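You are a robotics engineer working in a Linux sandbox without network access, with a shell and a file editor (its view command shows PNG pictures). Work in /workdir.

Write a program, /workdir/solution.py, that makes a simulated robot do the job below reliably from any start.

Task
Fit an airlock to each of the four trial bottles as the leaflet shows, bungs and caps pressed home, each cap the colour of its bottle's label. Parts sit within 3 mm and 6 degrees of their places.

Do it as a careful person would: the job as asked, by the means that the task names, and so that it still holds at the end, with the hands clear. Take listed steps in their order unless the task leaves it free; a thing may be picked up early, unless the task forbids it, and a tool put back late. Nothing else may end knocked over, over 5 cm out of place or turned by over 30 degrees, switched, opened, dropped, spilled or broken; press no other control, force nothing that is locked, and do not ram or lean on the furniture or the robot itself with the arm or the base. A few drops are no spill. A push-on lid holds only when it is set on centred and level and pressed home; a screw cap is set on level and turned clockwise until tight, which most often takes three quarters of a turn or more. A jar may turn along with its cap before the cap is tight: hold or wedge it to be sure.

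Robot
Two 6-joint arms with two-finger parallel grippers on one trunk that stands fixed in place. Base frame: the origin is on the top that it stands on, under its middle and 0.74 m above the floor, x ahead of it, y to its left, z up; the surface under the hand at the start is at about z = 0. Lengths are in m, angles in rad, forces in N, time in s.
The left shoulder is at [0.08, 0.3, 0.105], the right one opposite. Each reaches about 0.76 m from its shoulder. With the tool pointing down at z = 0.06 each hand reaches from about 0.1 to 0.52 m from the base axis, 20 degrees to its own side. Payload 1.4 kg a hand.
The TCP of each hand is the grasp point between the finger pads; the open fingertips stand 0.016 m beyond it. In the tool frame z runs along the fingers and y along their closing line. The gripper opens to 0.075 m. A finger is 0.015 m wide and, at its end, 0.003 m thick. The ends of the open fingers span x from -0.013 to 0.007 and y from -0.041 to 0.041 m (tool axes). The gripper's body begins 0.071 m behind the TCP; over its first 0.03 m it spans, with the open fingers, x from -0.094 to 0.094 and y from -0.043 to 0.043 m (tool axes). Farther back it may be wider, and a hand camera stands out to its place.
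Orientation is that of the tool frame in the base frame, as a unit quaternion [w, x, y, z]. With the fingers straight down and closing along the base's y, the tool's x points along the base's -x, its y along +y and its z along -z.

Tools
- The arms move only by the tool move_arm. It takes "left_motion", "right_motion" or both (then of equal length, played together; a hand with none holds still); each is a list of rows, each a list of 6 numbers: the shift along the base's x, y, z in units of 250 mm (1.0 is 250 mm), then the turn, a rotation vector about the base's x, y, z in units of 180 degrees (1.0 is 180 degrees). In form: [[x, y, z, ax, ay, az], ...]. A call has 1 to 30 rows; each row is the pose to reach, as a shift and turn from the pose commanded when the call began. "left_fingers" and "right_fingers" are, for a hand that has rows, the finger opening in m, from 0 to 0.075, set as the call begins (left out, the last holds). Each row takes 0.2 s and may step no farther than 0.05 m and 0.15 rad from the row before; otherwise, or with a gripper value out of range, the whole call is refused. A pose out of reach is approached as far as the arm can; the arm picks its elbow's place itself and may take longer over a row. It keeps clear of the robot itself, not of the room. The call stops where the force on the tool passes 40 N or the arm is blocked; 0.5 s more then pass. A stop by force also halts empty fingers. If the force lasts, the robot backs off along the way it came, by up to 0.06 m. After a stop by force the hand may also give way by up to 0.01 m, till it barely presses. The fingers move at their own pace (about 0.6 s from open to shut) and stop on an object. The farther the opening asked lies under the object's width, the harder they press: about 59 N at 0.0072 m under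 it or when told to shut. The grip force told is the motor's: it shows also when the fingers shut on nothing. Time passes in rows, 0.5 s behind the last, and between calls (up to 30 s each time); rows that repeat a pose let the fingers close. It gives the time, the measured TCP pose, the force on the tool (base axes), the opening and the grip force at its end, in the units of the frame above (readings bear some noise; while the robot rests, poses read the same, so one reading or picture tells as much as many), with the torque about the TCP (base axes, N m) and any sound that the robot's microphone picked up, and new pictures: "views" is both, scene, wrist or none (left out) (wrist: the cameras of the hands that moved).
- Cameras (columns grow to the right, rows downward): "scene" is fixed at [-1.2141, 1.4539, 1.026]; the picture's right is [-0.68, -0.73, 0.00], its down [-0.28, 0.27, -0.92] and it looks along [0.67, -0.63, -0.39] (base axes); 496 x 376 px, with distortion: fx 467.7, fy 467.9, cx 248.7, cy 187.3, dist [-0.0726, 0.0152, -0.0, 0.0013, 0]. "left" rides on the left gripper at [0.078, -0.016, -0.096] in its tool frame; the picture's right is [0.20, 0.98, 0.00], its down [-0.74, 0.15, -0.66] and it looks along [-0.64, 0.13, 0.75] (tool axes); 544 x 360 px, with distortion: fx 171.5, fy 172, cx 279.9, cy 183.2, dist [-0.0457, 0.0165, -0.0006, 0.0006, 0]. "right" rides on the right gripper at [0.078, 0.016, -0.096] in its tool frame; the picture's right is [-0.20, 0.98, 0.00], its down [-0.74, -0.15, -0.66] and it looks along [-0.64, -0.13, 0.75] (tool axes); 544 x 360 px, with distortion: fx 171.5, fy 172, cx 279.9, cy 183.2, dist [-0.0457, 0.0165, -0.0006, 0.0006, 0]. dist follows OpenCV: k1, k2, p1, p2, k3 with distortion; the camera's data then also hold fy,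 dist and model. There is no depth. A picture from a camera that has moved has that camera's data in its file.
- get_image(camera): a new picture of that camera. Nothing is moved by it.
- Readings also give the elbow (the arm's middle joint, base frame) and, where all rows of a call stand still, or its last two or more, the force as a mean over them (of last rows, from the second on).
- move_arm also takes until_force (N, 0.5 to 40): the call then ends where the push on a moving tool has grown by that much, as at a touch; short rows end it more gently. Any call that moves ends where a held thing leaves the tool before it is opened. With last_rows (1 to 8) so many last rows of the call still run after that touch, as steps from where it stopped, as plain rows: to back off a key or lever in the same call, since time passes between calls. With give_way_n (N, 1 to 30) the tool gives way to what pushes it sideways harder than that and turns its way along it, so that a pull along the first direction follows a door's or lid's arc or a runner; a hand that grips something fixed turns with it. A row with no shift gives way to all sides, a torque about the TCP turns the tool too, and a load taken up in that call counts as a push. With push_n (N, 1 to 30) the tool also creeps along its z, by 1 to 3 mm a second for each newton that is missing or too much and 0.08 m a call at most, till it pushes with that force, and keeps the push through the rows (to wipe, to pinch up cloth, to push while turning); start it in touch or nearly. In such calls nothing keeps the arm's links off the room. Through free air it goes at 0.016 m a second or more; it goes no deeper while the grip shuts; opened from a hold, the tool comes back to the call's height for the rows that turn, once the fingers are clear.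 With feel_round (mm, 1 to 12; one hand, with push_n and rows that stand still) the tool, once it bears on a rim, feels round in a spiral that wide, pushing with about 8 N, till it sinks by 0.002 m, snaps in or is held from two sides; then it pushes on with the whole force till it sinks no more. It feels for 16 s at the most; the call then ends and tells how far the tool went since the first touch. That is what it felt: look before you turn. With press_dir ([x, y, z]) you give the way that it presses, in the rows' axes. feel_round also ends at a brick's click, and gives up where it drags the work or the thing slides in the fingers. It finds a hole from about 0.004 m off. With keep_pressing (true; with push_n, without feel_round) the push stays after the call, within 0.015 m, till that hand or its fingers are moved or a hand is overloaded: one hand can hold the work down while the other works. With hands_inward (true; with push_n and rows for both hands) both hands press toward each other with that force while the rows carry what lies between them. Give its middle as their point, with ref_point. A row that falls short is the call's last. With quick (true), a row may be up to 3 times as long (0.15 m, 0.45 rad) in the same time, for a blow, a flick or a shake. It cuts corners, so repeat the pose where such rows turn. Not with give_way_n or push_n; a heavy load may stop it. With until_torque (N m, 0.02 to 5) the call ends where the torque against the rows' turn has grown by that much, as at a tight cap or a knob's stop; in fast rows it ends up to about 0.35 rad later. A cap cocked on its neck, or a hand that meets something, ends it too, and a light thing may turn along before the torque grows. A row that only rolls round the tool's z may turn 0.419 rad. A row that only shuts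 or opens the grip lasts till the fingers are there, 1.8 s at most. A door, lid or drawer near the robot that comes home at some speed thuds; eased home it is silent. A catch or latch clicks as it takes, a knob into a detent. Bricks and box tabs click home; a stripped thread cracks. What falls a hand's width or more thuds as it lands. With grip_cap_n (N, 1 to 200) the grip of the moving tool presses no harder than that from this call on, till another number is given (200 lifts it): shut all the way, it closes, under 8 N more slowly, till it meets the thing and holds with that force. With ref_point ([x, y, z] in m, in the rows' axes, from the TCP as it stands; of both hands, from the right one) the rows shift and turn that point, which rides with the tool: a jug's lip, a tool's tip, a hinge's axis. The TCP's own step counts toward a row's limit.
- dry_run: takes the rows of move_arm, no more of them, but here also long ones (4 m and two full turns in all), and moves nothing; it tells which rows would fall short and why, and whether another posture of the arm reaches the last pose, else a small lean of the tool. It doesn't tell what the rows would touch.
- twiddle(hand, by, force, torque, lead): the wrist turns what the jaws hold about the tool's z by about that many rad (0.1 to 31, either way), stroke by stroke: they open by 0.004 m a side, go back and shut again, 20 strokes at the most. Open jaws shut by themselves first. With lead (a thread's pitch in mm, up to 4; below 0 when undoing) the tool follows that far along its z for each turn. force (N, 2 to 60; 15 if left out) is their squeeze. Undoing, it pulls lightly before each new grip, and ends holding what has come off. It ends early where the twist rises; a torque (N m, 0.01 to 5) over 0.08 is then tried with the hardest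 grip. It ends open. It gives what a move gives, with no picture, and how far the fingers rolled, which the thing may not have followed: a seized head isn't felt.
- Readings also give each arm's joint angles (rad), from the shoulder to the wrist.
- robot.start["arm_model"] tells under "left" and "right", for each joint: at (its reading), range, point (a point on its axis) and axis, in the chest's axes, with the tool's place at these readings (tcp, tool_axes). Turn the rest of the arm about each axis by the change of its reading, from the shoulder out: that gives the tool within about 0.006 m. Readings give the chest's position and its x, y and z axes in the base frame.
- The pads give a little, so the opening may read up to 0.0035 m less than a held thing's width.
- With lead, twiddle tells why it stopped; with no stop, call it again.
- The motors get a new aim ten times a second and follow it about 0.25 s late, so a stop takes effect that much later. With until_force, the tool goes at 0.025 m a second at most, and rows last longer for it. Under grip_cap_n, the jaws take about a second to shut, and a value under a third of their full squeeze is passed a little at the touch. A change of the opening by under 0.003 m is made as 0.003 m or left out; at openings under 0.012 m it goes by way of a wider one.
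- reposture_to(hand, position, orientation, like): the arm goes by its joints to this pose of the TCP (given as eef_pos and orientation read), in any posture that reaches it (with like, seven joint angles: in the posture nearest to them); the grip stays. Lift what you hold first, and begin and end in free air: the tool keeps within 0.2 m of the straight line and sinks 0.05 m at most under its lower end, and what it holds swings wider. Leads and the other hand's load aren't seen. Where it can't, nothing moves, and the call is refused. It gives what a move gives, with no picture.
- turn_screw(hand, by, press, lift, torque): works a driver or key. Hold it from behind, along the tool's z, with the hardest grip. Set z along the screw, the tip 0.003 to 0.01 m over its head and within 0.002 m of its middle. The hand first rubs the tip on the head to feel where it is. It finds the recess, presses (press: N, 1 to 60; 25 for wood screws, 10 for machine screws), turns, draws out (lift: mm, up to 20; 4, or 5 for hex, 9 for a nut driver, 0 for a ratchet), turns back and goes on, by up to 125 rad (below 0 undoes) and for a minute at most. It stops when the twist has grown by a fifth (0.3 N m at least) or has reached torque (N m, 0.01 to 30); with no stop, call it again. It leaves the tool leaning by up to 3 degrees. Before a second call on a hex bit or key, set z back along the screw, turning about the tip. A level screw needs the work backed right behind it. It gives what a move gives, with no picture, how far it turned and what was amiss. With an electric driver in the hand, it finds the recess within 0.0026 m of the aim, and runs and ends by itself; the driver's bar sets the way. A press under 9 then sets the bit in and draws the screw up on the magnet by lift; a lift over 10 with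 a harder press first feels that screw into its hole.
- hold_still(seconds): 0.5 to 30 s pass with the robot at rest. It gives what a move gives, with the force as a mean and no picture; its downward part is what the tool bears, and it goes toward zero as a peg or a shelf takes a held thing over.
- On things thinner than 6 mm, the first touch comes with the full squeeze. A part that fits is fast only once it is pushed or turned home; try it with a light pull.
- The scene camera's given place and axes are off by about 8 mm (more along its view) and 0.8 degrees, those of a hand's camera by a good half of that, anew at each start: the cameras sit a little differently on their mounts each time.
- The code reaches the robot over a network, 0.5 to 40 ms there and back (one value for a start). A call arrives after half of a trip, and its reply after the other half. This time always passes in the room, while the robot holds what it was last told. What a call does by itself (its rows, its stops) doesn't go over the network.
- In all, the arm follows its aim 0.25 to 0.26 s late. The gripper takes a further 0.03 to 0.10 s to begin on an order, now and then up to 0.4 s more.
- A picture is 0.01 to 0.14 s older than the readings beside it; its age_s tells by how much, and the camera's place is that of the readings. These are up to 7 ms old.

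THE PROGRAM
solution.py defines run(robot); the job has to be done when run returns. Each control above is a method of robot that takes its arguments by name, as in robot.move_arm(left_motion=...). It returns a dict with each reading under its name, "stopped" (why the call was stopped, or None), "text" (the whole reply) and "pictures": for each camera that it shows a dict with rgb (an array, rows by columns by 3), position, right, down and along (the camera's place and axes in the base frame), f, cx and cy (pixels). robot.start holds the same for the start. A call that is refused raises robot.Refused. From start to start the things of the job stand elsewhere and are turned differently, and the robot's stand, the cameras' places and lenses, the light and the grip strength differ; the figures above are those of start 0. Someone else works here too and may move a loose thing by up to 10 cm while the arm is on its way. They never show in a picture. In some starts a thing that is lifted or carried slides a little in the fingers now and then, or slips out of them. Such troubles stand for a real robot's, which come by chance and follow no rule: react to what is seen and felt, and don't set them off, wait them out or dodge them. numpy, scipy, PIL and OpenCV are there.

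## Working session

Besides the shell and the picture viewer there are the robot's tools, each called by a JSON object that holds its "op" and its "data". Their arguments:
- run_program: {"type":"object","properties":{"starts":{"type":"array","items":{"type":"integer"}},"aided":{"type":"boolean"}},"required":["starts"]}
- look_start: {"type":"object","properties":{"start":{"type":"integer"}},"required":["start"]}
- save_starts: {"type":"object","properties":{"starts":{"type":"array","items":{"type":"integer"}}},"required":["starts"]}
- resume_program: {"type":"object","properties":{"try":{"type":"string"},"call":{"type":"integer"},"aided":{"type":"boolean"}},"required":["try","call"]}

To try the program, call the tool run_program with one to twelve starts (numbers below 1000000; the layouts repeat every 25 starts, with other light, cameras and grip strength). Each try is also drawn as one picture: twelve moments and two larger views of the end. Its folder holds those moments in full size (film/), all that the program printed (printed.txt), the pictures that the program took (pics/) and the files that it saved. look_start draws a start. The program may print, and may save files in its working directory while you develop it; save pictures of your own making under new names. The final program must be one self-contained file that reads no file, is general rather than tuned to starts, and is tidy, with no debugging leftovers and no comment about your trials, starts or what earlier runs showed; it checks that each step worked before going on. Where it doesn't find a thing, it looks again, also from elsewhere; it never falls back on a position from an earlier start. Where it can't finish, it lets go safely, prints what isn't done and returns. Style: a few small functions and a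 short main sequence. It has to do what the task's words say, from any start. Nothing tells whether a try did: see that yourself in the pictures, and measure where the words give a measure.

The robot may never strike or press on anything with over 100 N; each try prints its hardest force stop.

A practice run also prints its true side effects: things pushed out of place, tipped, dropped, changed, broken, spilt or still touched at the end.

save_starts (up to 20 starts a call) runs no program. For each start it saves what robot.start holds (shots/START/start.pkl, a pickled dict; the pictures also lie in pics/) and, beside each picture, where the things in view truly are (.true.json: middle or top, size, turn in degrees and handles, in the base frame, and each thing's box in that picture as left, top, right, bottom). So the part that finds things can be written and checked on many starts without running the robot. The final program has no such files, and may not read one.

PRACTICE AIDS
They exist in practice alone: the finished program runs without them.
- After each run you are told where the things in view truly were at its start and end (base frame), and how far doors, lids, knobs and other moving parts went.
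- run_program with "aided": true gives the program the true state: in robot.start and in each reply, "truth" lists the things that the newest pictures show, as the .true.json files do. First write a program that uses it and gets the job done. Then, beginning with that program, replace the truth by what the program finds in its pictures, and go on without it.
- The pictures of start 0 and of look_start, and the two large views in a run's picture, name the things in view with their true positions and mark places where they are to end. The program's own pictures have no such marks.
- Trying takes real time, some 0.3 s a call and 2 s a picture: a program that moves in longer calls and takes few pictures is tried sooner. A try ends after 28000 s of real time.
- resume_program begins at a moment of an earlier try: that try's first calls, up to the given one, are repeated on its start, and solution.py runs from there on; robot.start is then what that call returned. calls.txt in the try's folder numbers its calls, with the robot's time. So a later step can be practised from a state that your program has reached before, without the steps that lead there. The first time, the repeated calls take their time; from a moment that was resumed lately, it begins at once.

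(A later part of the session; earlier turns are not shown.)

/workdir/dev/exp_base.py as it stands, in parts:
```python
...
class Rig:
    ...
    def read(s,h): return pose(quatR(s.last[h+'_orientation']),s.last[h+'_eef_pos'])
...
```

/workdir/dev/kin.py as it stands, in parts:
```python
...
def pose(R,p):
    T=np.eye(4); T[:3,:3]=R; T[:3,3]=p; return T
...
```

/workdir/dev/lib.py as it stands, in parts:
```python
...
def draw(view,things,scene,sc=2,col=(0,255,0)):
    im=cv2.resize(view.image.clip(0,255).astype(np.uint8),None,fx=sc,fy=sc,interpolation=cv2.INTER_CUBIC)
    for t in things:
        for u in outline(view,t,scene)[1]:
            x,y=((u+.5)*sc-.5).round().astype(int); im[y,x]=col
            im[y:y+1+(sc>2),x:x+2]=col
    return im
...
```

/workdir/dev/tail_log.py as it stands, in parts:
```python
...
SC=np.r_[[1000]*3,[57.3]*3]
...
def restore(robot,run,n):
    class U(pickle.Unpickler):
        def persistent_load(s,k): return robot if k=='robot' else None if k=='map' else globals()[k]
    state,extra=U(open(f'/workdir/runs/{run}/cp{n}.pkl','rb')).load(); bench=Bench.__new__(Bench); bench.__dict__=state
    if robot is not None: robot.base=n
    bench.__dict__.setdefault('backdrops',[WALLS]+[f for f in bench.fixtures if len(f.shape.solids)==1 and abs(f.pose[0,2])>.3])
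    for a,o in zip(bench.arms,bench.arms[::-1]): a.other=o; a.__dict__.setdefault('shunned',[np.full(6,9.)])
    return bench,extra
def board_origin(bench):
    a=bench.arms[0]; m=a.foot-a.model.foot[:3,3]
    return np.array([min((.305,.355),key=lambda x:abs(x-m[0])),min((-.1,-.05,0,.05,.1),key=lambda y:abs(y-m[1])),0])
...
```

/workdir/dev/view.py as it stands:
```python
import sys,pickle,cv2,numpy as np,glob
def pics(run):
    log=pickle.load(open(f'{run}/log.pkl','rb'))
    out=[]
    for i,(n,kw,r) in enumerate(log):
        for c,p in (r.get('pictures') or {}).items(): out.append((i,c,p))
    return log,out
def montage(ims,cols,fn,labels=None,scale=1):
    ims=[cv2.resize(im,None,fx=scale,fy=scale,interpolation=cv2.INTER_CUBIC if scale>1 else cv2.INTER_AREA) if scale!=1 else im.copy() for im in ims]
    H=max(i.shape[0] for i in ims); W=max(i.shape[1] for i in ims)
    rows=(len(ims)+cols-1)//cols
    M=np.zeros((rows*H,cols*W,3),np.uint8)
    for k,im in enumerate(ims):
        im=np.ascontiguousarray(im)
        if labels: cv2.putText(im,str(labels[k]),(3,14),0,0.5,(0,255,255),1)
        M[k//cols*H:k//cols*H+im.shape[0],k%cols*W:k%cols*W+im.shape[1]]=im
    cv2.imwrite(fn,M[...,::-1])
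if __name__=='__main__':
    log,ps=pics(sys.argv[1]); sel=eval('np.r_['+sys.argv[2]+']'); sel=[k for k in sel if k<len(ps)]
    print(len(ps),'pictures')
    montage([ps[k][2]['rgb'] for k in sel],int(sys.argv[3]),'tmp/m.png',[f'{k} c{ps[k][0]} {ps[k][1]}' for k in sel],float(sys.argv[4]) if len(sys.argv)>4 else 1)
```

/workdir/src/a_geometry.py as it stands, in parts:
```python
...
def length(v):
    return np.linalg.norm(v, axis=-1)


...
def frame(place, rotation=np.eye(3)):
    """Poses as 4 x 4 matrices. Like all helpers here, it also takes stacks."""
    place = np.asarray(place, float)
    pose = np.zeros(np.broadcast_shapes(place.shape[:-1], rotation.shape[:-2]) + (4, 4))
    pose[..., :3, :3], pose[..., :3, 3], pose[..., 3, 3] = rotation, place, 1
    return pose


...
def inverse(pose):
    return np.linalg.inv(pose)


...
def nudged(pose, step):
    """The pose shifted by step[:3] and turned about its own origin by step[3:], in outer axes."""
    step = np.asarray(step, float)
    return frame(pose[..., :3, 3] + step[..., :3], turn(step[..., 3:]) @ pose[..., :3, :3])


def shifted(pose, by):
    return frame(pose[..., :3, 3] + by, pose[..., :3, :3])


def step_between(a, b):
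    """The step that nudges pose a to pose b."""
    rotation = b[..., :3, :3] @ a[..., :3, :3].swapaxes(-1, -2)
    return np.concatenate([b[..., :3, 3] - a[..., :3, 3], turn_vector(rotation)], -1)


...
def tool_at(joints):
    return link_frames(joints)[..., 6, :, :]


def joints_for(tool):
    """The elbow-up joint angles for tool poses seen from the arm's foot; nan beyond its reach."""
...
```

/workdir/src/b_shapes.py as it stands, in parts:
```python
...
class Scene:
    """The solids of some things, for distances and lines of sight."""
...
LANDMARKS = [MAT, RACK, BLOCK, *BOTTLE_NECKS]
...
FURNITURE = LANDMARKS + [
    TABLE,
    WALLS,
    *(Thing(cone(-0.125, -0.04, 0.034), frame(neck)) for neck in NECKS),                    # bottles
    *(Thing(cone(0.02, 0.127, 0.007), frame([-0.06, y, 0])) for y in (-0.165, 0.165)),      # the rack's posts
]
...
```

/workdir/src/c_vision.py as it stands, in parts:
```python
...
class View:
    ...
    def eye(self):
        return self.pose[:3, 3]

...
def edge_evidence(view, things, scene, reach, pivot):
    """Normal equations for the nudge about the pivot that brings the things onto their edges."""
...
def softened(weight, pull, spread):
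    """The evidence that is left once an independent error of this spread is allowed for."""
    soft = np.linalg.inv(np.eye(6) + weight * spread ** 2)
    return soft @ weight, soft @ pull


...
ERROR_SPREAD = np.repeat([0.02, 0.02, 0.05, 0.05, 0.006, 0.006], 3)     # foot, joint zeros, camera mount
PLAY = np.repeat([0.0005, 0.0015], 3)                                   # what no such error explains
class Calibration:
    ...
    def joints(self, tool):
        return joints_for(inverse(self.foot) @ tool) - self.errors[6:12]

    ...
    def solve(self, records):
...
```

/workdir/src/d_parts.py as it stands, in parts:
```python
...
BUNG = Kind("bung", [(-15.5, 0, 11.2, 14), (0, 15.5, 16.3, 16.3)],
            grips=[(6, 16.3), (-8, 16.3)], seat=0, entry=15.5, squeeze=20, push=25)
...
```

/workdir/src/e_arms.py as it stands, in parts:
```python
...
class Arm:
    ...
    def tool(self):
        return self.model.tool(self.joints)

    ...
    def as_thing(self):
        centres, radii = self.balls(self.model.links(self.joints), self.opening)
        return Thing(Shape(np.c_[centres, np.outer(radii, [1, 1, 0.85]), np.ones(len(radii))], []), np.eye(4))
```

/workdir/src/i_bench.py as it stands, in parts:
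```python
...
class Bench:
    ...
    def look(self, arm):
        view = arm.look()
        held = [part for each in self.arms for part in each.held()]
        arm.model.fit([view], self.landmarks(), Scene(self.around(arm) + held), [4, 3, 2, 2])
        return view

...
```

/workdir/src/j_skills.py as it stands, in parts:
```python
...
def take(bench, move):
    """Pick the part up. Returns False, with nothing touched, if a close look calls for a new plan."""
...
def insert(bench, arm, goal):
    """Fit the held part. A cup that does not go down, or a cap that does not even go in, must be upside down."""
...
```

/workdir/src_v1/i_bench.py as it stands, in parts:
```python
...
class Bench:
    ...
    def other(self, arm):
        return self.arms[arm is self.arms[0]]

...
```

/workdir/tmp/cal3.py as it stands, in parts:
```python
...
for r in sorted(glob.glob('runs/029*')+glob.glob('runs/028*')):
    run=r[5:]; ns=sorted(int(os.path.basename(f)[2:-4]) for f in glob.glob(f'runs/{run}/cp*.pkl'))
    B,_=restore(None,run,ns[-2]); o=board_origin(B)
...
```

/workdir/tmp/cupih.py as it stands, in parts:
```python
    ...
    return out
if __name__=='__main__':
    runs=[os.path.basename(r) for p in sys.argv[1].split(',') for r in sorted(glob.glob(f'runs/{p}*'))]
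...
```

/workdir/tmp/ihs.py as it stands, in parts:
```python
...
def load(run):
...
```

```bash
cd /workdir && cat > tmp/cal4.py <<'E'
import sys; sys.path.insert(0,'dev')
from lib import *
exec(open('dev/tail_log.py').read())
run='029_start107'; log=pickle.load(open(f'runs/{run}/log.pkl','rb')); B,_=restore(None,run,343); a=B.arms[0]
class R:
    def get_image(s,camera): return s.r
a.robot=R(); V=[]
for i,(n,kw,r) in enumerate(log[:344]):
    if 'left_eef_pos' in r: a.take(r)
    if n=='get_image' and kw['camera']=='left': a.robot.r=r; v=a.look(); v.n=i; V.append(v)
print([v.n for v in V])
sel=[int(x) for x in sys.argv[1].split(',')]
montage([draw(v,LANDMARKS,Scene(FURNITURE),2) for v in V if v.n in sel],2,'tmp/m.png',[str(s) for s in sel],1)
E
python3 tmp/cal4.py 332,257,59,107
```

```text
[3, 5, 7, 10, 13, 16, 19, 21, 24, 26, 28, 59, 68, 82, 91, 107, 116, 132, 135, 149, 152, 162, 179, 190, 203, 214, 229, 247, 257, 277, 290, 293, 303, 320, 332]
```

View /workdir/tmp/m.png

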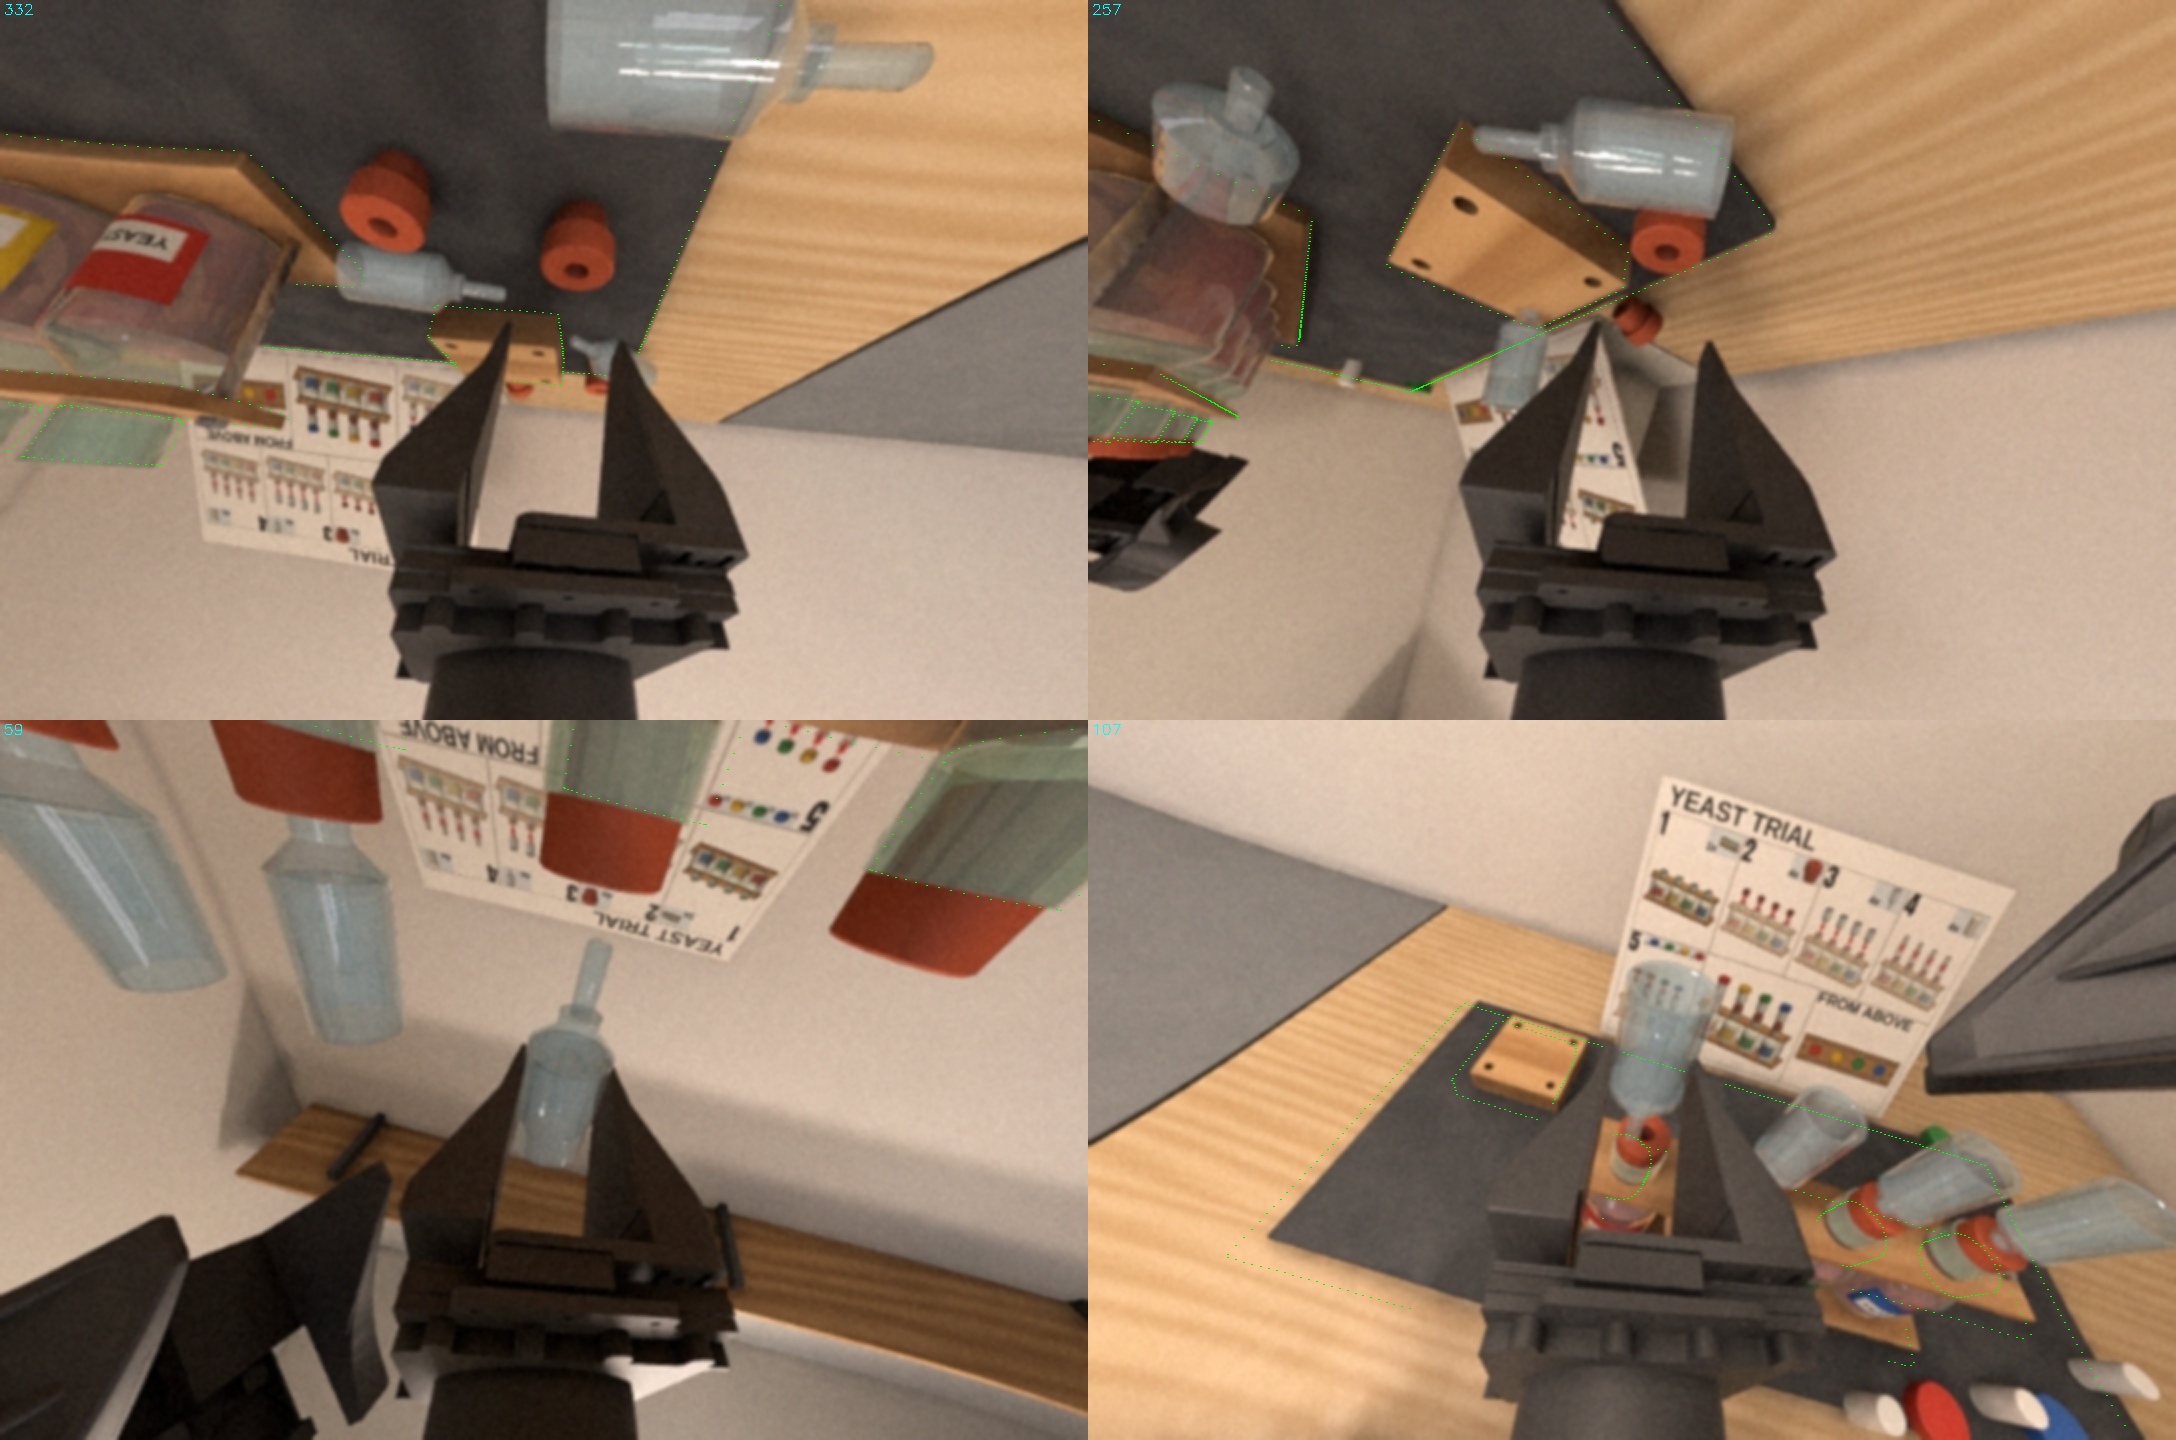

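```bash
cd /workdir && cat > tmp/cal5.py <<'E'
import sys; sys.path.insert(0,'dev')
from lib import *
exec(open('dev/tail_log.py').read())
def views(run,upto):
    log=pickle.load(open(f'runs/{run}/log.pkl','rb')); B,_=restore(None,run,upto)
    class R:
        def get_image(s,camera): return s.r
    for i,(n,kw,r) in enumerate(log[:upto+1]):
        if 'left_eef_pos' in r:
            for a in B.arms: a.take(r)
        if n=='get_image':
            a=B.arms[kw['camera']=='right']; a.robot=R(); a.robot.r=r; v=a.look(); v.n=i; yield B,a,v
def free_fit(v,marks,scene,reaches=(24,20,16,12,9,6,4,3,2,2),spread=np.repeat([.02,.08],3)):
    p0=v.pose
    for reach in reaches:
        w,p=edge_evidence(v,marks,scene,reach,v.eye); t=np.diag(spread**-2.)
        v.pose=nudged(v.pose,np.linalg.solve(w+t,-p+t@step_between(v.pose,p0)))
    return step_between(p0,v.pose)
if __name__=='__main__':
    ims=[]
    for B,a,v in views('029_start107',343):
        if v.n in (257,332,229):
            marks=LANDMARKS+[p for p in B.fitted if p.kind is BUNG]; S=Scene(FURNITURE+B.fitted)
            st=free_fit(v,marks,S); print(v.n,v.joints,st*SC,(a.model.joints(v.pose@inverse(a.model.mount))-v.joints)*57.3)
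            ims.append(draw(v,marks,S,2))
    montage(ims[1:],2,'tmp/m.png',['257','332'],.7)
E
python3 tmp/cal5.py
```

```text
229 [-1.3  0.2  1.5  1.4 -0.7  1.6] [ 1.4 -1.   1.   0.9 -0.2  0.2] [ 0.3  0.5 -0.5  0.8 -0.4  0.2]
257 [-1.3 -0.7  2.6 -0.4 -1.1 -0. ] [ 4.1  4.6 -1.9  0.6 -0.5 -0.1] [ 1.2 -0.7  1.  -1.2  1.4  1.5]
332 [-1.3 -0.5  2.5  0.8 -1.3  1.8] [-13.3   8.    1.9   0.4   0.3   0.5] [ -4.5   5.2  -3.5  22.3   0.1 -24.1]
```

View /workdir/tmp/m.png

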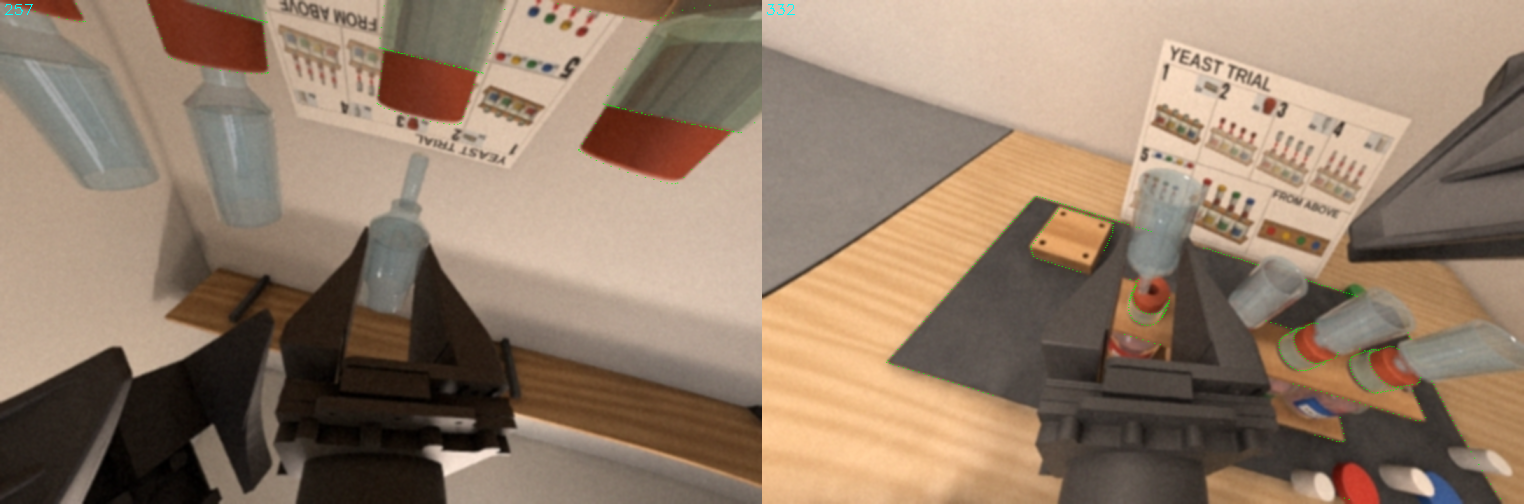

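```bash
cd /workdir && cat > tmp/cal6.py <<'E'
import sys; sys.path.insert(0,'tmp')
from cal5 import *
run=sys.argv[1]; side=sys.argv[2]; upto=int(sys.argv[3])
for B,a,v in views(run,upto):
    if a.side==side:
        o=board_origin(B); pred=a.model.tool(v.joints); read=a.reading
        st=free_fit(v,LANDMARKS,Scene(FURNITURE),(16,12,9,6,4,3,2,2)); w,_=edge_evidence(v,LANDMARKS,Scene(FURNITURE),2,v.eye)
        T=v.pose@inverse(a.model.mount); sd=np.sqrt(np.diag(np.linalg.inv(w+np.eye(6)*100)))[:3].max()*1000
        f=lambda T:(T[:3,3]+o-a.foot-read[:3,3])*1000
        if sd<1.5: print(v.n,v.joints,'pred',f(pred),'meas',f(T),'diff',f(T)-f(pred),step_between(pred,T)[3:]*57.3,'%.1f'%sd)
E
python3 tmp/cal6.py 029_start107 left 847 | cut -c1-170 | head -70
```

```text
5 [ 0.6  0.2  1.6  1.4  0.3 -1.5] pred [  3.1 -15.1  -6.9] meas [  4.1 -16.9  -7.3] diff [ 1.  -1.8 -0.4] [-0.1 -0.  -0.2] 1.2
7 [-0.1  0.3  1.3  1.4  0.4 -1.8] pred [  2.1  -1.1 -15.4] meas [  2.8  -0.1 -16.4] diff [ 0.6  1.  -0.9] [0.2 0.4 0.2] 1.3
10 [-0.3 -0.1  1.8  0.8  0.3  0.3] pred [  2.1   3.8 -19.9] meas [  3.6   4.9 -20. ] diff [ 1.5  1.1 -0.1] [-0.1  0.1 -0.1] 0.3
19 [-0.8 -0.6  2.   1.2  0.3  0.5] pred [  9.6  16.3 -17.7] meas [ 11.6  16.6 -17.2] diff [2.  0.4 0.4] [ 0.1  1.1 -0. ] 0.5
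21 [-1.  -0.4  1.9  1.4 -0.3 -0.8] pred [13.4 18.7 -9.3] meas [12.8 21.8 -8.7] diff [-0.6  3.1  0.6] [-0.   0.6 -0. ] 0.8
24 [ 0.  -0.4  1.9  1.3  0.1  0.5] pred [-3.4 -1.  -6.8] meas [-3.1 -0.8 -6.8] diff [0.2 0.2 0.1] [-0.1 -0.2 -0.2] 0.6
59 [ 0.6 -0.5  2.4  0.8  0.4  0.7] pred [  1.  -13.7 -14.6] meas [ -0.1 -13.3 -16.4] diff [-1.1  0.3 -1.9] [-0.5 -0.   0.4] 0.9
68 [-0.9  0.4  1.   1.2  0.4  0.7] pred [ 11.1  16.1 -23.7] meas [ 11.5  17.7 -23.2] diff [0.4 1.6 0.6] [ 0.6 -0.  -0. ] 0.5
82 [ 0.3 -0.5  2.3  1.1  0.6  1.3] pred [ -2.1  -7.1 -10.8] meas [ -2.2  -9.1 -13.5] diff [-0.1 -2.  -2.7] [ 0.2 -0.3 -0.1] 0.8
91 [-1.   0.2  1.3  1.3 -0.4 -1. ] pred [ 13.6  17.  -17.5] meas [ 15.5  20.  -15.6] diff [1.9 3.  1.9] [ 0.2  1.1 -0.3] 0.6
107 [0.4 0.4 1.5 1.  0.6 1.3] pred [ -0.7 -10.8 -12.9] meas [ -1.2 -13.2 -12.5] diff [-0.4 -2.4  0.4] [-0.3 -0.1  0.1] 0.5
116 [-0.6 -0.   1.5  1.3  0.5  1.1] pred [  4.5  11.8 -17.2] meas [  4.9  12.9 -16.4] diff [0.4 1.1 0.8] [ 0.2 -0.1  0.1] 0.5
135 [0.1 0.5 1.4 0.8 0.3 0. ] pred [ -0.3  -4.3 -15.2] meas [ -1.7  -6.5 -13.8] diff [-1.4 -2.2  1.3] [-0.  -0.8 -0. ] 0.9
162 [ 0.1 -0.4  2.1  1.2  0.7 -1.7] pred [  7.1  -4.5 -15.9] meas [  6.7  -7.  -15.4] diff [-0.4 -2.5  0.5] [ 0.  -0.1 -0. ] 0.8
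179 [0.1 0.4 1.4 1.2 0.6 1.5] pred [ -2.3  -3.2 -12.5] meas [ -1.9  -2.6 -11. ] diff [0.4 0.6 1.5] [0.2 0.4 0.5] 0.5
190 [-1.   0.4  0.8  1.3  0.3  0.4] pred [ 11.7  15.8 -25.7] meas [ 12.5  17.4 -24.3] diff [0.9 1.6 1.4] [ 0.6 -0.1 -0. ] 0.9
214 [-0.5  0.   1.6  1.2  0.8 -1.8] pred [ 11.6   1.2 -21.3] meas [ 10.2   0.4 -19.6] diff [-1.4 -0.8  1.8] [ 0.6 -0.1  0.1] 1.3
229 [-1.3  0.2  1.5  1.4 -0.7  1.6] pred [20.5 10.1 -8.5] meas [22.4 11.  -7.8] diff [1.9 0.8 0.7] [ 0.7 -0.   0.2] 0.8
247 [ 0.4  0.5  1.3  1.2 -0.  -0.4] pred [ -0.9 -10.2  -4. ] meas [ -1.3 -13.1  -3.2] diff [-0.4 -3.   0.8] [ 0.4 -0.2 -0.3] 1.0
277 [-0.7  0.7  1.1  1.3 -0.1  1.1] pred [ 6.4 14.4 -6.3] meas [ 4.2 17.4 -6.4] diff [-2.3  3.  -0.1] [ 0.2  0.8 -0.1] 1.1
290 [0.  0.2 1.6 1.4 1.2 0.3] pred [ 7.5 -5.  -6.1] meas [ 8.2 -7.  -4.7] diff [ 0.7 -1.9  1.4] [-0.1 -0.4 -0.2] 0.4
293 [0.  0.2 1.6 1.4 1.2 0.3] pred [ 7.5 -5.  -6.1] meas [ 8.3 -6.8 -4.9] diff [ 0.8 -1.7  1.2] [-0.1 -0.4 -0.1] 0.4
303 [0.  0.2 1.6 1.4 1.2 0.3] pred [ 7.5 -5.  -6. ] meas [ 8.2 -6.7 -4.9] diff [ 0.7 -1.7  1.1] [-0.1 -0.5 -0.1] 0.4
320 [-0.   0.2  1.8  1.3 -0.2 -1.4] pred [ 0.9  1.  -0.4] meas [ 1.5  3.3 -0.3] diff [0.6 2.3 0.1] [-0.4 -0.5 -0.3] 0.4
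332 [-1.3 -0.5  2.5  0.8 -1.3  1.8] pred [20.4 -1.4 -4.3] meas [ 8.   4.7 -1.1] diff [-12.5   6.1   3.2] [0.5 0.8 0.6] 0.8
366 [-0.8 -0.6  2.   0.6  0.1 -1.3] pred [ 19.4   2.2 -34.3] meas [ 19.4   1.8 -35. ] diff [ 0.1 -0.4 -0.7] [ 0.2  0.2 -0.3] 0.7
375 [-0.8 -0.6  2.   0.6  0.1 -1.3] pred [ 19.4   2.2 -34.3] meas [ 19.7   1.7 -35. ] diff [ 0.3 -0.5 -0.7] [ 0.2  0.2 -0.3] 0.7
397 [-0.3  0.1  1.5  1.   1.1 -0.5] pred [ 11.6  -2.8 -18.2] meas [ 12.1  -3.9 -16.4] diff [ 0.5 -1.2  1.8] [ 0.3  0.  -0.1] 0.5
405 [-0.3  0.1  1.5  1.   1.1 -0.5] pred [ 11.6  -2.8 -18.1] meas [ 11.9  -4.  -16.7] diff [ 0.3 -1.2  1.4] [ 0.4 -0.1  0. ] 0.5
426 [-0.1  0.2  1.5  1.3  1.1 -0. ] pred [  8.4  -4.2 -11.1] meas [ 8.9 -5.8 -9.3] diff [ 0.4 -1.6  1.8] [ 0.1  0.  -0.1] 0.5
435 [-0.1  0.2  1.5  1.3  1.1 -0. ] pred [  8.4  -4.2 -11. ] meas [ 8.8 -5.8 -9.2] diff [ 0.3 -1.6  1.8] [ 0.1 -0.2 -0. ] 0.5
471 [ 0.6 -0.5  2.1  1.3  1.1 -0.7] pred [ 11.8 -12.4  -9.5] meas [  4.8  -9.3 -10.2] diff [-7.1  3.2 -0.8] [-0.6  0.1  0.4] 1.1
492 [-1.3  0.7  1.2  0.6  0.  -0. ] pred [ 20.6  17.9 -30.9] meas [ 22.3  20.2 -33. ] diff [ 1.7  2.3 -2.1] [ 0.9 -0.1 -0. ] 1.4
509 [-0.4  0.3  1.   1.3  1.  -0.4] pred [  9.1   0.  -19.9] meas [  9.8  -1.  -18.3] diff [ 0.7 -1.   1.7] [0.5 0.1 0. ] 0.6
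560 [ 0.3 -0.3  1.7  1.3  1.1 -0.1] pred [  8.3  -9.2 -12.8] meas [  8.4  -9.  -11. ] diff [0.2 0.2 1.8] [-0.1  0.2  0.1] 0.8
581 [-1.4  0.7  1.1  1.3 -0.5 -1.6] pred [ 23.2  20.9 -16. ] meas [ 25.3  21.1 -17.4] diff [ 2.1  0.2 -1.4] [ 0.8 -0.4  0.1] 1.0
584 [-1.4  0.7  1.1  1.3 -0.5 -1.6] pred [ 23.5  21.  -16.1] meas [ 25.9  20.9 -18.4] diff [ 2.4 -0.1 -2.3] [ 0.8 -0.5  0.2] 1.1
595 [-0.5 -0.3  1.5  1.3  0.2  0.2] pred [  2.6   8.  -20. ] meas [  2.5   8.  -19.7] diff [-0.1  0.   0.3] [ 0.  -0.  -0.4] 0.5
610 [-0.8 -0.8  2.2  1.2  0.4  1.3] pred [  8.9  16.7 -18.3] meas [  5.4  19.2 -17.8] diff [-3.4  2.5  0.5] [ 0.4 -1.  -0. ] 0.9
613 [-0.4  0.1  1.8  0.7  0.3  0.8] pred [  3.3   7.2 -20. ] meas [  3.9   7.3 -17.8] diff [0.7 0.1 2.2] [0.3 0.5 0.2] 0.9
620 [-1.1 -0.7  2.6  0.8 -0.7 -1. ] pred [ 18.4  18.  -12.9] meas [ 14.1  22.9 -14.2] diff [-4.4  4.9 -1.3] [ 0.3  0.6 -0.1] 0.6
630 [-0.2 -0.3  1.6  1.3  0.7  0.9] pred [  1.8   1.8 -21.1] meas [  1.2  -0.1 -18.6] diff [-0.6 -1.9  2.5] [ 0.2 -0.1  0. ] 1.1
646 [-0.6 -0.7  2.1  1.3  0.5  1. ] pred [  3.8  12.6 -15.8] meas [  2.6  13.4 -16.5] diff [-1.2  0.8 -0.7] [ 0.  -0.2  0.2] 0.9
650 [-0.4  0.   1.7  0.9  0.2  0.7] pred [  2.4   7.4 -18.4] meas [  3.4   7.4 -15.8] diff [1.  0.1 2.7] [0.4 0.6 0. ] 0.4
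652 [0.9 0.  2.1 1.4 0.4 0.8] pred [  6.4 -18.1   6.5] meas [  4.5 -21.3  10.1] diff [-1.9 -3.2  3.6] [ 0.2  0.5 -0.1] 0.7
662 [0.5 0.1 1.7 0.7 0.2 0.5] pred [  0.7 -12.7 -15.5] meas [ -1.2 -13.1 -16.6] diff [-1.9 -0.4 -1.1] [-0.4 -0.6  0.3] 1.3
673 [-0.1 -0.1  1.7  0.9 -0.1  0.2] pred [ -0.5   0.3 -15. ] meas [ -0.5   1.2 -14.3] diff [0.1 0.9 0.7] [-0.1  0.2  0.3] 1.1
677 [-0.3  0.1  1.7  0.8  0.3  0.6] pred [  1.9   5.6 -18.6] meas [  2.8   5.1 -16.4] diff [ 0.9 -0.5  2.2] [0.2 0.6 0.2] 0.4
685 [-1.  -0.9  2.3  1.1 -0.  -0.3] pred [ 13.2  18.  -18.4] meas [ 11.7  20.1 -20.6] diff [-1.5  2.1 -2.2] [-0.1  0.3  0. ] 0.9
702 [ 0.1 -0.1  1.8  0.8  0.1  0.4] pred [ -0.5  -3.  -16.6] meas [ -1.   -4.1 -15.5] diff [-0.4 -1.   1.1] [-0.1  0.3  0.1] 0.8
704 [0.5 0.  1.7 0.8 0.2 0.9] pred [  0.3 -13.1 -16.1] meas [ -2.  -14.8 -16.7] diff [-2.3 -1.7 -0.6] [-0.3 -0.7  0.3] 1.4
706 [-0.3  0.1  1.6  0.9  0.4  0.9] pred [  1.4   5.8 -18.1] meas [  2.5   6.2 -16.2] diff [1.1 0.4 1.9] [0.3 0.6 0.3] 0.5
708 [1.  0.  2.1 1.4 0.5 1. ] pred [  8.9 -20.    7. ] meas [  7.3 -20.3   7. ] diff [-1.6 -0.3 -0. ] [-0.1 -0.  -0.4] 0.9
713 [-0.8 -0.8  2.2  1.2  0.4  1.4] pred [  9.9  17.5 -18. ] meas [  7.6  18.4 -16.6] diff [-2.3  0.9  1.5] [ 0.3 -0.2 -0.1] 0.7
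730 [ 0.  -0.5  2.2  0.8  0.2  1.7] pred [  2.5  -0.8 -23.1] meas [  2.3  -2.3 -22.2] diff [-0.1 -1.6  0.9] [-0.  -0.  -0.1] 0.9
732 [0.5 0.  1.8 0.9 0.4 1.4] pred [  0.9 -13.9 -17. ] meas [  0.7 -14.1 -17.2] diff [-0.2 -0.2 -0.2] [-0.5  0.1  0.1] 0.7
738 [-1.  -0.8  2.6  0.7 -0.6 -0.8] pred [ 15.8  17.2 -15.8] meas [ 13.4  22.  -17.9] diff [-2.4  4.8 -2.1] [ 0.1  0.6 -0.1] 0.7
741 [-1.4  0.1  1.9  1.3 -0.6 -0.4] pred [23.6 14.2  3.3] meas [24.4 18.   3.9] diff [0.8 3.8 0.6] [ 0.2 -0.3  0.3] 0.7
742 [-1.4  0.1  1.9  1.3 -0.6 -0.4] pred [23.6 14.2  3.3] meas [24.4 17.9  4. ] diff [0.8 3.7 0.7] [ 0.2 -0.3  0.3] 0.7
744 [-1.3 -0.7  2.2  1.2 -0.3 -0.8] pred [ 22.5  20.7 -14.3] meas [ 17.3  23.5 -15.1] diff [-5.2  2.8 -0.8] [ 0.3  0.5 -0.2] 1.0
749 [-0.3  0.1  1.6  0.9  0.3  0.5] pred [  1.8   6.1 -17.6] meas [  1.8   3.  -15.4] diff [ 0.  -3.1  2.3] [0.3 0.3 0.2] 0.5
771 [-0.1 -0.   1.7  0.9 -0.1  0.2] pred [ -0.3   0.8 -14. ] meas [ -0.2   1.4 -13.8] diff [0.  0.6 0.2] [0.  0.1 0.6] 1.3
775 [-0.1  0.4  1.3  1.2  0.5  0.9] pred [ -1.2   2.  -13.1] meas [ -0.4   2.  -11.3] diff [0.8 0.  1.7] [0.3 0.4 0.2] 0.5
777 [ 1.2 -0.   2.2  1.4  0.6  1.2] pred [ 12.1 -21.7   7.6] meas [ 11.6 -26.9   6. ] diff [-0.5 -5.2 -1.6] [-0.5 -0.2 -0.1] 1.0
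782 [-0.9 -0.6  2.2  1.2  0.4  1.2] pred [ 11.5  18.6 -15.2] meas [ 10.2  20.  -13.9] diff [-1.3  1.4  1.3] [ 0.2 -0.5  0.3] 1.0
801 [0.2 0.3 1.4 1.4 0.5 1.6] pred [ -3.2  -6.9 -11.3] meas [-2.1 -8.2 -9.5] diff [ 1.  -1.3  1.8] [-0.1  0.4  0.1] 0.5
803 [0.6 0.5 1.2 1.3 0.5 1.4] pred [ -0.1 -17.1 -10.3] meas [ -0.4 -16.8  -9.5] diff [-0.2  0.3  0.8] [-0.5  0.2  0.1] 0.7
808 [-1.1 -0.8  2.6  0.7 -0.6 -0.9] pred [ 16.7  17.5 -14.8] meas [ 13.8  22.8 -16.8] diff [-2.9  5.3 -2. ] [0.2 0.5 0. ] 0.7
812 [-1.2 -0.9  2.6  0.8 -0.   1.3] pred [ 19.4  19.9 -19.1] meas [ 14.8  11.7 -17. ] diff [-4.7 -8.1  2.1] [ 0.2  2.1 -0.3] 0.9
814 [-0.8 -0.9  2.3  1.   0.1  1. ] pred [ 10.5  16.4 -20.4] meas [ 10.5  17.  -20.3] diff [0.  0.6 0.1] [-0.4  0.3 -0. ] 1.1
```

```bash
cd /workdir && cat > tmp/cal7.py <<'E'
import sys; sys.path.insert(0,'tmp')
from cal5 import *
from multiprocessing import Pool
def one(run):
    cv2.setNumThreads(1)
    fn=f'cache/free_{run}.pkl'
    if os.path.exists(fn): return
    upto=max(int(os.path.basename(f)[2:-4]) for f in glob.glob(f'runs/{run}/cp*.pkl')); out={'left':[],'right':[]}; M={}
    for B,a,v in views(run,upto):
        S=Scene(FURNITURE+[a.other.as_thing()]); free_fit(v,LANDMARKS,S,(16,12,9,6,4,3,2,2)); w,p=edge_evidence(v,LANDMARKS,S,2,v.eye)
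        out[a.side].append((v.n,a.reading,v.pose,w,p)); M[a.side]=(a.model.rough_foot,a.model.rough_mount,a.model.errors,a.foot,board_origin(B))
    pickle.dump((out,M),open(fn,'wb'))
Pool(2).map(one,['029_start'+s for s in '107 106 111 121 122 113 119 101'.split()])
E
time python3 tmp/cal7.py
cat > tmp/cal8.py <<'E'
import sys; sys.path.insert(0,'dev')
from lib import *
from scipy.optimize import least_squares
def cam(x,read,foot,mount,mode):
    q=joints_for(shifted(read,x[18:21]*(mode>0)))
    e=x[:6].copy()
    if mode==2: e[:3]=0
    return nudged(foot,e)@tool_at(q+x[6:12])@nudged(mount,x[12:18])
for f in sorted(glob.glob('cache/free_*.pkl')):
    out,M=pickle.load(open(f,'rb'))
    for side in out:
        n,read,pose,w,p=map(np.array,zip(*out[side])); foot,mount,err,af,o=M[side]
        W=np.array([softened(a,b,PLAY)[0] for a,b in zip(w,p)]); W=(W+W.swapaxes(1,2))/2; L=np.linalg.cholesky(W+1e-3*np.eye(6)).swapaxes(1,2)
        good=np.sqrt(np.linalg.inv(w+100*np.eye(6))[:,[0,1,2],[0,1,2]].max(1))<.0015
        line=f'{f[-7:-4]} {side[0]} n{good.sum()}'
        for mode in (0,1,2):
            ft=frame(af-o) 
            def res(x):
                r=np.nan_to_num((L@step_between(pose,cam(x,read,ft,mount,mode))[...,None])[good,:,0]); c=(r**2).sum(1,keepdims=True)
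                return np.r_[(r*np.sqrt(12*np.log1p(c/12)/(c+1e-9))).ravel(),x[:18]/ERROR_SPREAD,x[18:]/.03]
            s=least_squares(res,np.r_[0,0,0,err[3:],0,0,0],x_scale=.01); d=step_between(pose,cam(s.x,read,ft,mount,mode))[good,:3]*1000
            line+=f'\n    m{mode} chi {2*s.cost/good.sum():.1f} rms {np.sqrt(np.nanmean(d**2)*3):.1f} max {np.nanmax(length(d)):.1f} {s.x[:6]*SC} {s.x[6:12]*57.3} {s.x[12:18]*SC} {s.x[18:]*1000}'
        print(line)
E
python3 tmp/cal8.py | cut -c1-190
```

```text
101 l n33
    m0 chi 6.6 rms 2.5 max 9.4 [ 4.66 -0.33 -5.97  0.01 -0.28  0.06] [ 0.37  0.02 -0.63  1.76  0.68  0.58] [-2.04  0.48 -8.07 -0.37 -0.21  0.01] [0. 0. 0.]
    m1 chi 6.6 rms 2.5 max 9.5 [ 0.95  2.79 -5.43  0.01 -0.31  0.06] [ 0.38  0.03 -0.65  1.8   0.69  0.59] [-2.02  0.47 -8.04 -0.36 -0.21  0.01] [ 3.81 -3.21 -0.67]
    m2 chi 6.6 rms 2.5 max 9.5 [ 0.    0.    0.    0.01 -0.31  0.06] [ 0.38  0.01 -0.62  1.78  0.68  0.59] [-2.02  0.47 -8.06 -0.36 -0.21  0.01] [ 4.76 -0.38 -6.04]
101 r n26
    m0 chi 7.9 rms 2.7 max 5.8 [ 5.56 -3.48 -1.6  -0.23 -0.68 -0.06] [-0.4   0.42  0.15  1.29 -1.12  3.93] [-4.55  3.35 -5.01  0.15  0.26  0.03] [0. 0. 0.]
    m1 chi 7.7 rms 2.7 max 5.8 [ 7.49 12.99  1.97 -0.29 -0.61 -0.06] [-0.37  0.35  0.14  1.31 -1.04  3.9 ] [-4.64  3.36 -5.09  0.17  0.27  0.03] [ -1.97 -16.75  -3.69]
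    m2 chi 7.8 rms 2.8 max 5.9 [ 0.    0.    0.   -0.25 -0.7  -0.06] [-0.39  0.41  0.19  1.27 -1.1   3.93] [-4.56  3.35 -4.93  0.15  0.27  0.03] [ 5.71 -3.63 -1.47]
106 l n34
    m0 chi 10.6 rms 2.9 max 7.4 [-17.9   -4.71  -1.11  -0.08  -0.55  -0.05] [-0.29  0.61 -0.73 -3.73 -2.32  0.53] [-1.84 -6.46 -5.25 -0.38 -0.48  0.05] [0. 0. 0.]
    m1 chi 9.8 rms 2.9 max 8.3 [-3.82  2.86  5.02 -0.04 -0.66 -0.05] [-0.34  0.54 -0.49 -3.75 -2.43  0.53] [-2.03 -6.52 -5.52 -0.38 -0.47  0.06] [-12.88  -6.97  -5.83]
    m2 chi 10.0 rms 2.9 max 8.5 [ 0.    0.    0.   -0.06 -0.73 -0.05] [-0.32  0.56 -0.56 -3.64 -2.4   0.53] [-2.   -6.52 -5.33 -0.38 -0.47  0.06] [-16.28  -4.34  -1.05]
real	0m32.238s
user	0m58.304s
sys	0m0.475s
numpy/linalg/_linalg.py:2431: RuntimeWarning: invalid value encountered in det
  r = _umath_linalg.det(a, signature=signature)
Traceback (most recent call last):
  File "/workdir/tmp/cal8.py", line 21, in <module>
    s=least_squares(res,np.r_[0,0,0,err[3:],0,0,0],x_scale=.01); d=step_between(pose,cam(s.x,read,ft,mount,mode))[good,:3]*1000
  File "/workdir/tmp/cal8.py", line 19, in res
    r=np.nan_to_num((L@step_between(pose,cam(x,read,ft,mount,mode))[...,None])[good,:,0]); c=(r**2).sum(1,keepdims=True)
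                       ~~~~~~~~~~~~^^^^^^^^^^^^^^^^^^^^^^^^^^^^^^^^
  File "/workdir/src/a_geometry.py", line 74, in step_between
    return np.concatenate([b[..., :3, 3] - a[..., :3, 3], turn_vector(rotation)], -1)
                                                          ~~~~~~~~~~~^^^^^^^^^^
  File "/workdir/src/a_geometry.py", line 35, in turn_vector
    return Rotation.from_matrix(rotation.reshape(-1, 3, 3)).as_rotvec().reshape(rotation.shape[:-1])
           ~~~~~~~~~~~~~~~~~~~~^^^^^^^^^^^^^^^^^^^^^^^^^^^^
  File "scipy/spatial/transform/_rotation.pyx", line 1159, in scipy.spatial.transform._rotation.Rotation.from_matrix
numpy.linalg.LinAlgError: SVD did not converge
```

```bash
cd /workdir && sed -i 's/q=joints_for(shifted(read,x\[18:21\]\*(mode>0)))/q=joints_for(shifted(read,x[18:21]*(mode>0))); q=np.where(np.isnan(q).any(-1,keepdims=True),np.nan_to_num(joints_for(read)),q)/' tmp/cal8.py && python3 tmp/cal8.py 2>&1| cut -c1-190 | tail -52 | awk '{ if ($1 ~ /^m/) {print $1,$2,$3,$4,$5,$6,$7, (FNR<0?"":"")} else print }' | paste - - - - ; python3 tmp/cal8.py 2>&1 | grep -A3 "^107 l" | cut -c1-190
```

```text
106 r n26	m0 chi 9.6 rms 2.6 max 6.1 	m1 chi 8.6 rms 2.5 max 5.6 	m2 chi 9.7 rms 4.2 max 18.1 
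107 l n75	m0 chi 14.2 rms 3.7 max 13.3 	m1 chi 13.1 rms 3.7 max 15.5 	m2 chi 14.1 rms 4.1 max 18.0 
107 r n51	m0 chi 12.3 rms 3.4 max 9.0 	m1 chi 11.6 rms 3.3 max 8.4 	m2 chi 11.8 rms 3.4 max 8.6 
111 l n31	m0 chi 9.4 rms 2.3 max 5.6 	m1 chi 9.3 rms 2.3 max 5.1 	m2 chi 9.5 rms 2.4 max 4.7 
111 r n19	m0 chi 7.1 rms 2.2 max 4.5 	m1 chi 6.6 rms 2.1 max 4.6 	m2 chi 6.8 rms 2.2 max 4.7 
113 l n28	m0 chi 6.3 rms 1.9 max 4.3 	m1 chi 6.2 rms 1.9 max 4.3 	m2 chi 6.6 rms 2.0 max 4.4 
113 r n29	m0 chi 9.1 rms 2.3 max 4.6 	m1 chi 8.9 rms 2.3 max 4.6 	m2 chi 9.1 rms 2.3 max 4.6 
119 l n32	m0 chi 9.2 rms 2.3 max 5.1 	m1 chi 9.2 rms 2.3 max 5.2 	m2 chi 9.2 rms 2.3 max 5.0 
119 r n28	m0 chi 9.5 rms 2.7 max 6.4 	m1 chi 9.2 rms 2.6 max 6.2 	m2 chi 9.5 rms 2.6 max 5.9 
121 l n29	m0 chi 9.6 rms 2.9 max 7.8 	m1 chi 9.1 rms 2.9 max 8.0 	m2 chi 9.3 rms 2.9 max 7.9 
121 r n25	m0 chi 12.2 rms 3.9 max 11.4 	m1 chi 12.0 rms 3.8 max 11.6 	m2 chi 12.1 rms 3.8 max 11.6 
122 l n36	m0 chi 7.4 rms 1.8 max 4.1 	m1 chi 7.4 rms 1.8 max 4.1 	m2 chi 7.4 rms 1.8 max 4.1 
122 r n22	m0 chi 11.8 rms 3.8 max 8.1 	m1 chi 11.2 rms 3.8 max 8.4 	m2 chi 11.8 rms 3.9 max 8.6 
107 l n75
    m0 chi 14.2 rms 3.7 max 13.3 [26.26 -3.59 -8.67  0.62 -0.85 -0.03] [-0.2   1.07 -0.96  7.38 -1.98 -0.99] [ 6.48 -1.55 -9.62  0.29  0.75 -0.01] [0. 0. 0.]
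    m1 chi 13.1 rms 3.7 max 15.5 [13.09 -4.45 40.47  0.5  -1.19 -0.04] [-0.24  1.29 -0.75  7.27 -2.14 -0.99] [ 6.85 -1.44 -9.94  0.32  0.71 -0.01] [ 14.26  -0.35 -48.91]
    m2 chi 14.1 rms 4.1 max 18.0 [ 0.    0.    0.    0.33 -1.5  -0.04] [-0.24  1.46 -0.93  7.62 -2.21 -0.96] [ 7.02 -1.41 -9.91  0.34  0.7  -0.01] [29.54 -5.42 -9.64]
```

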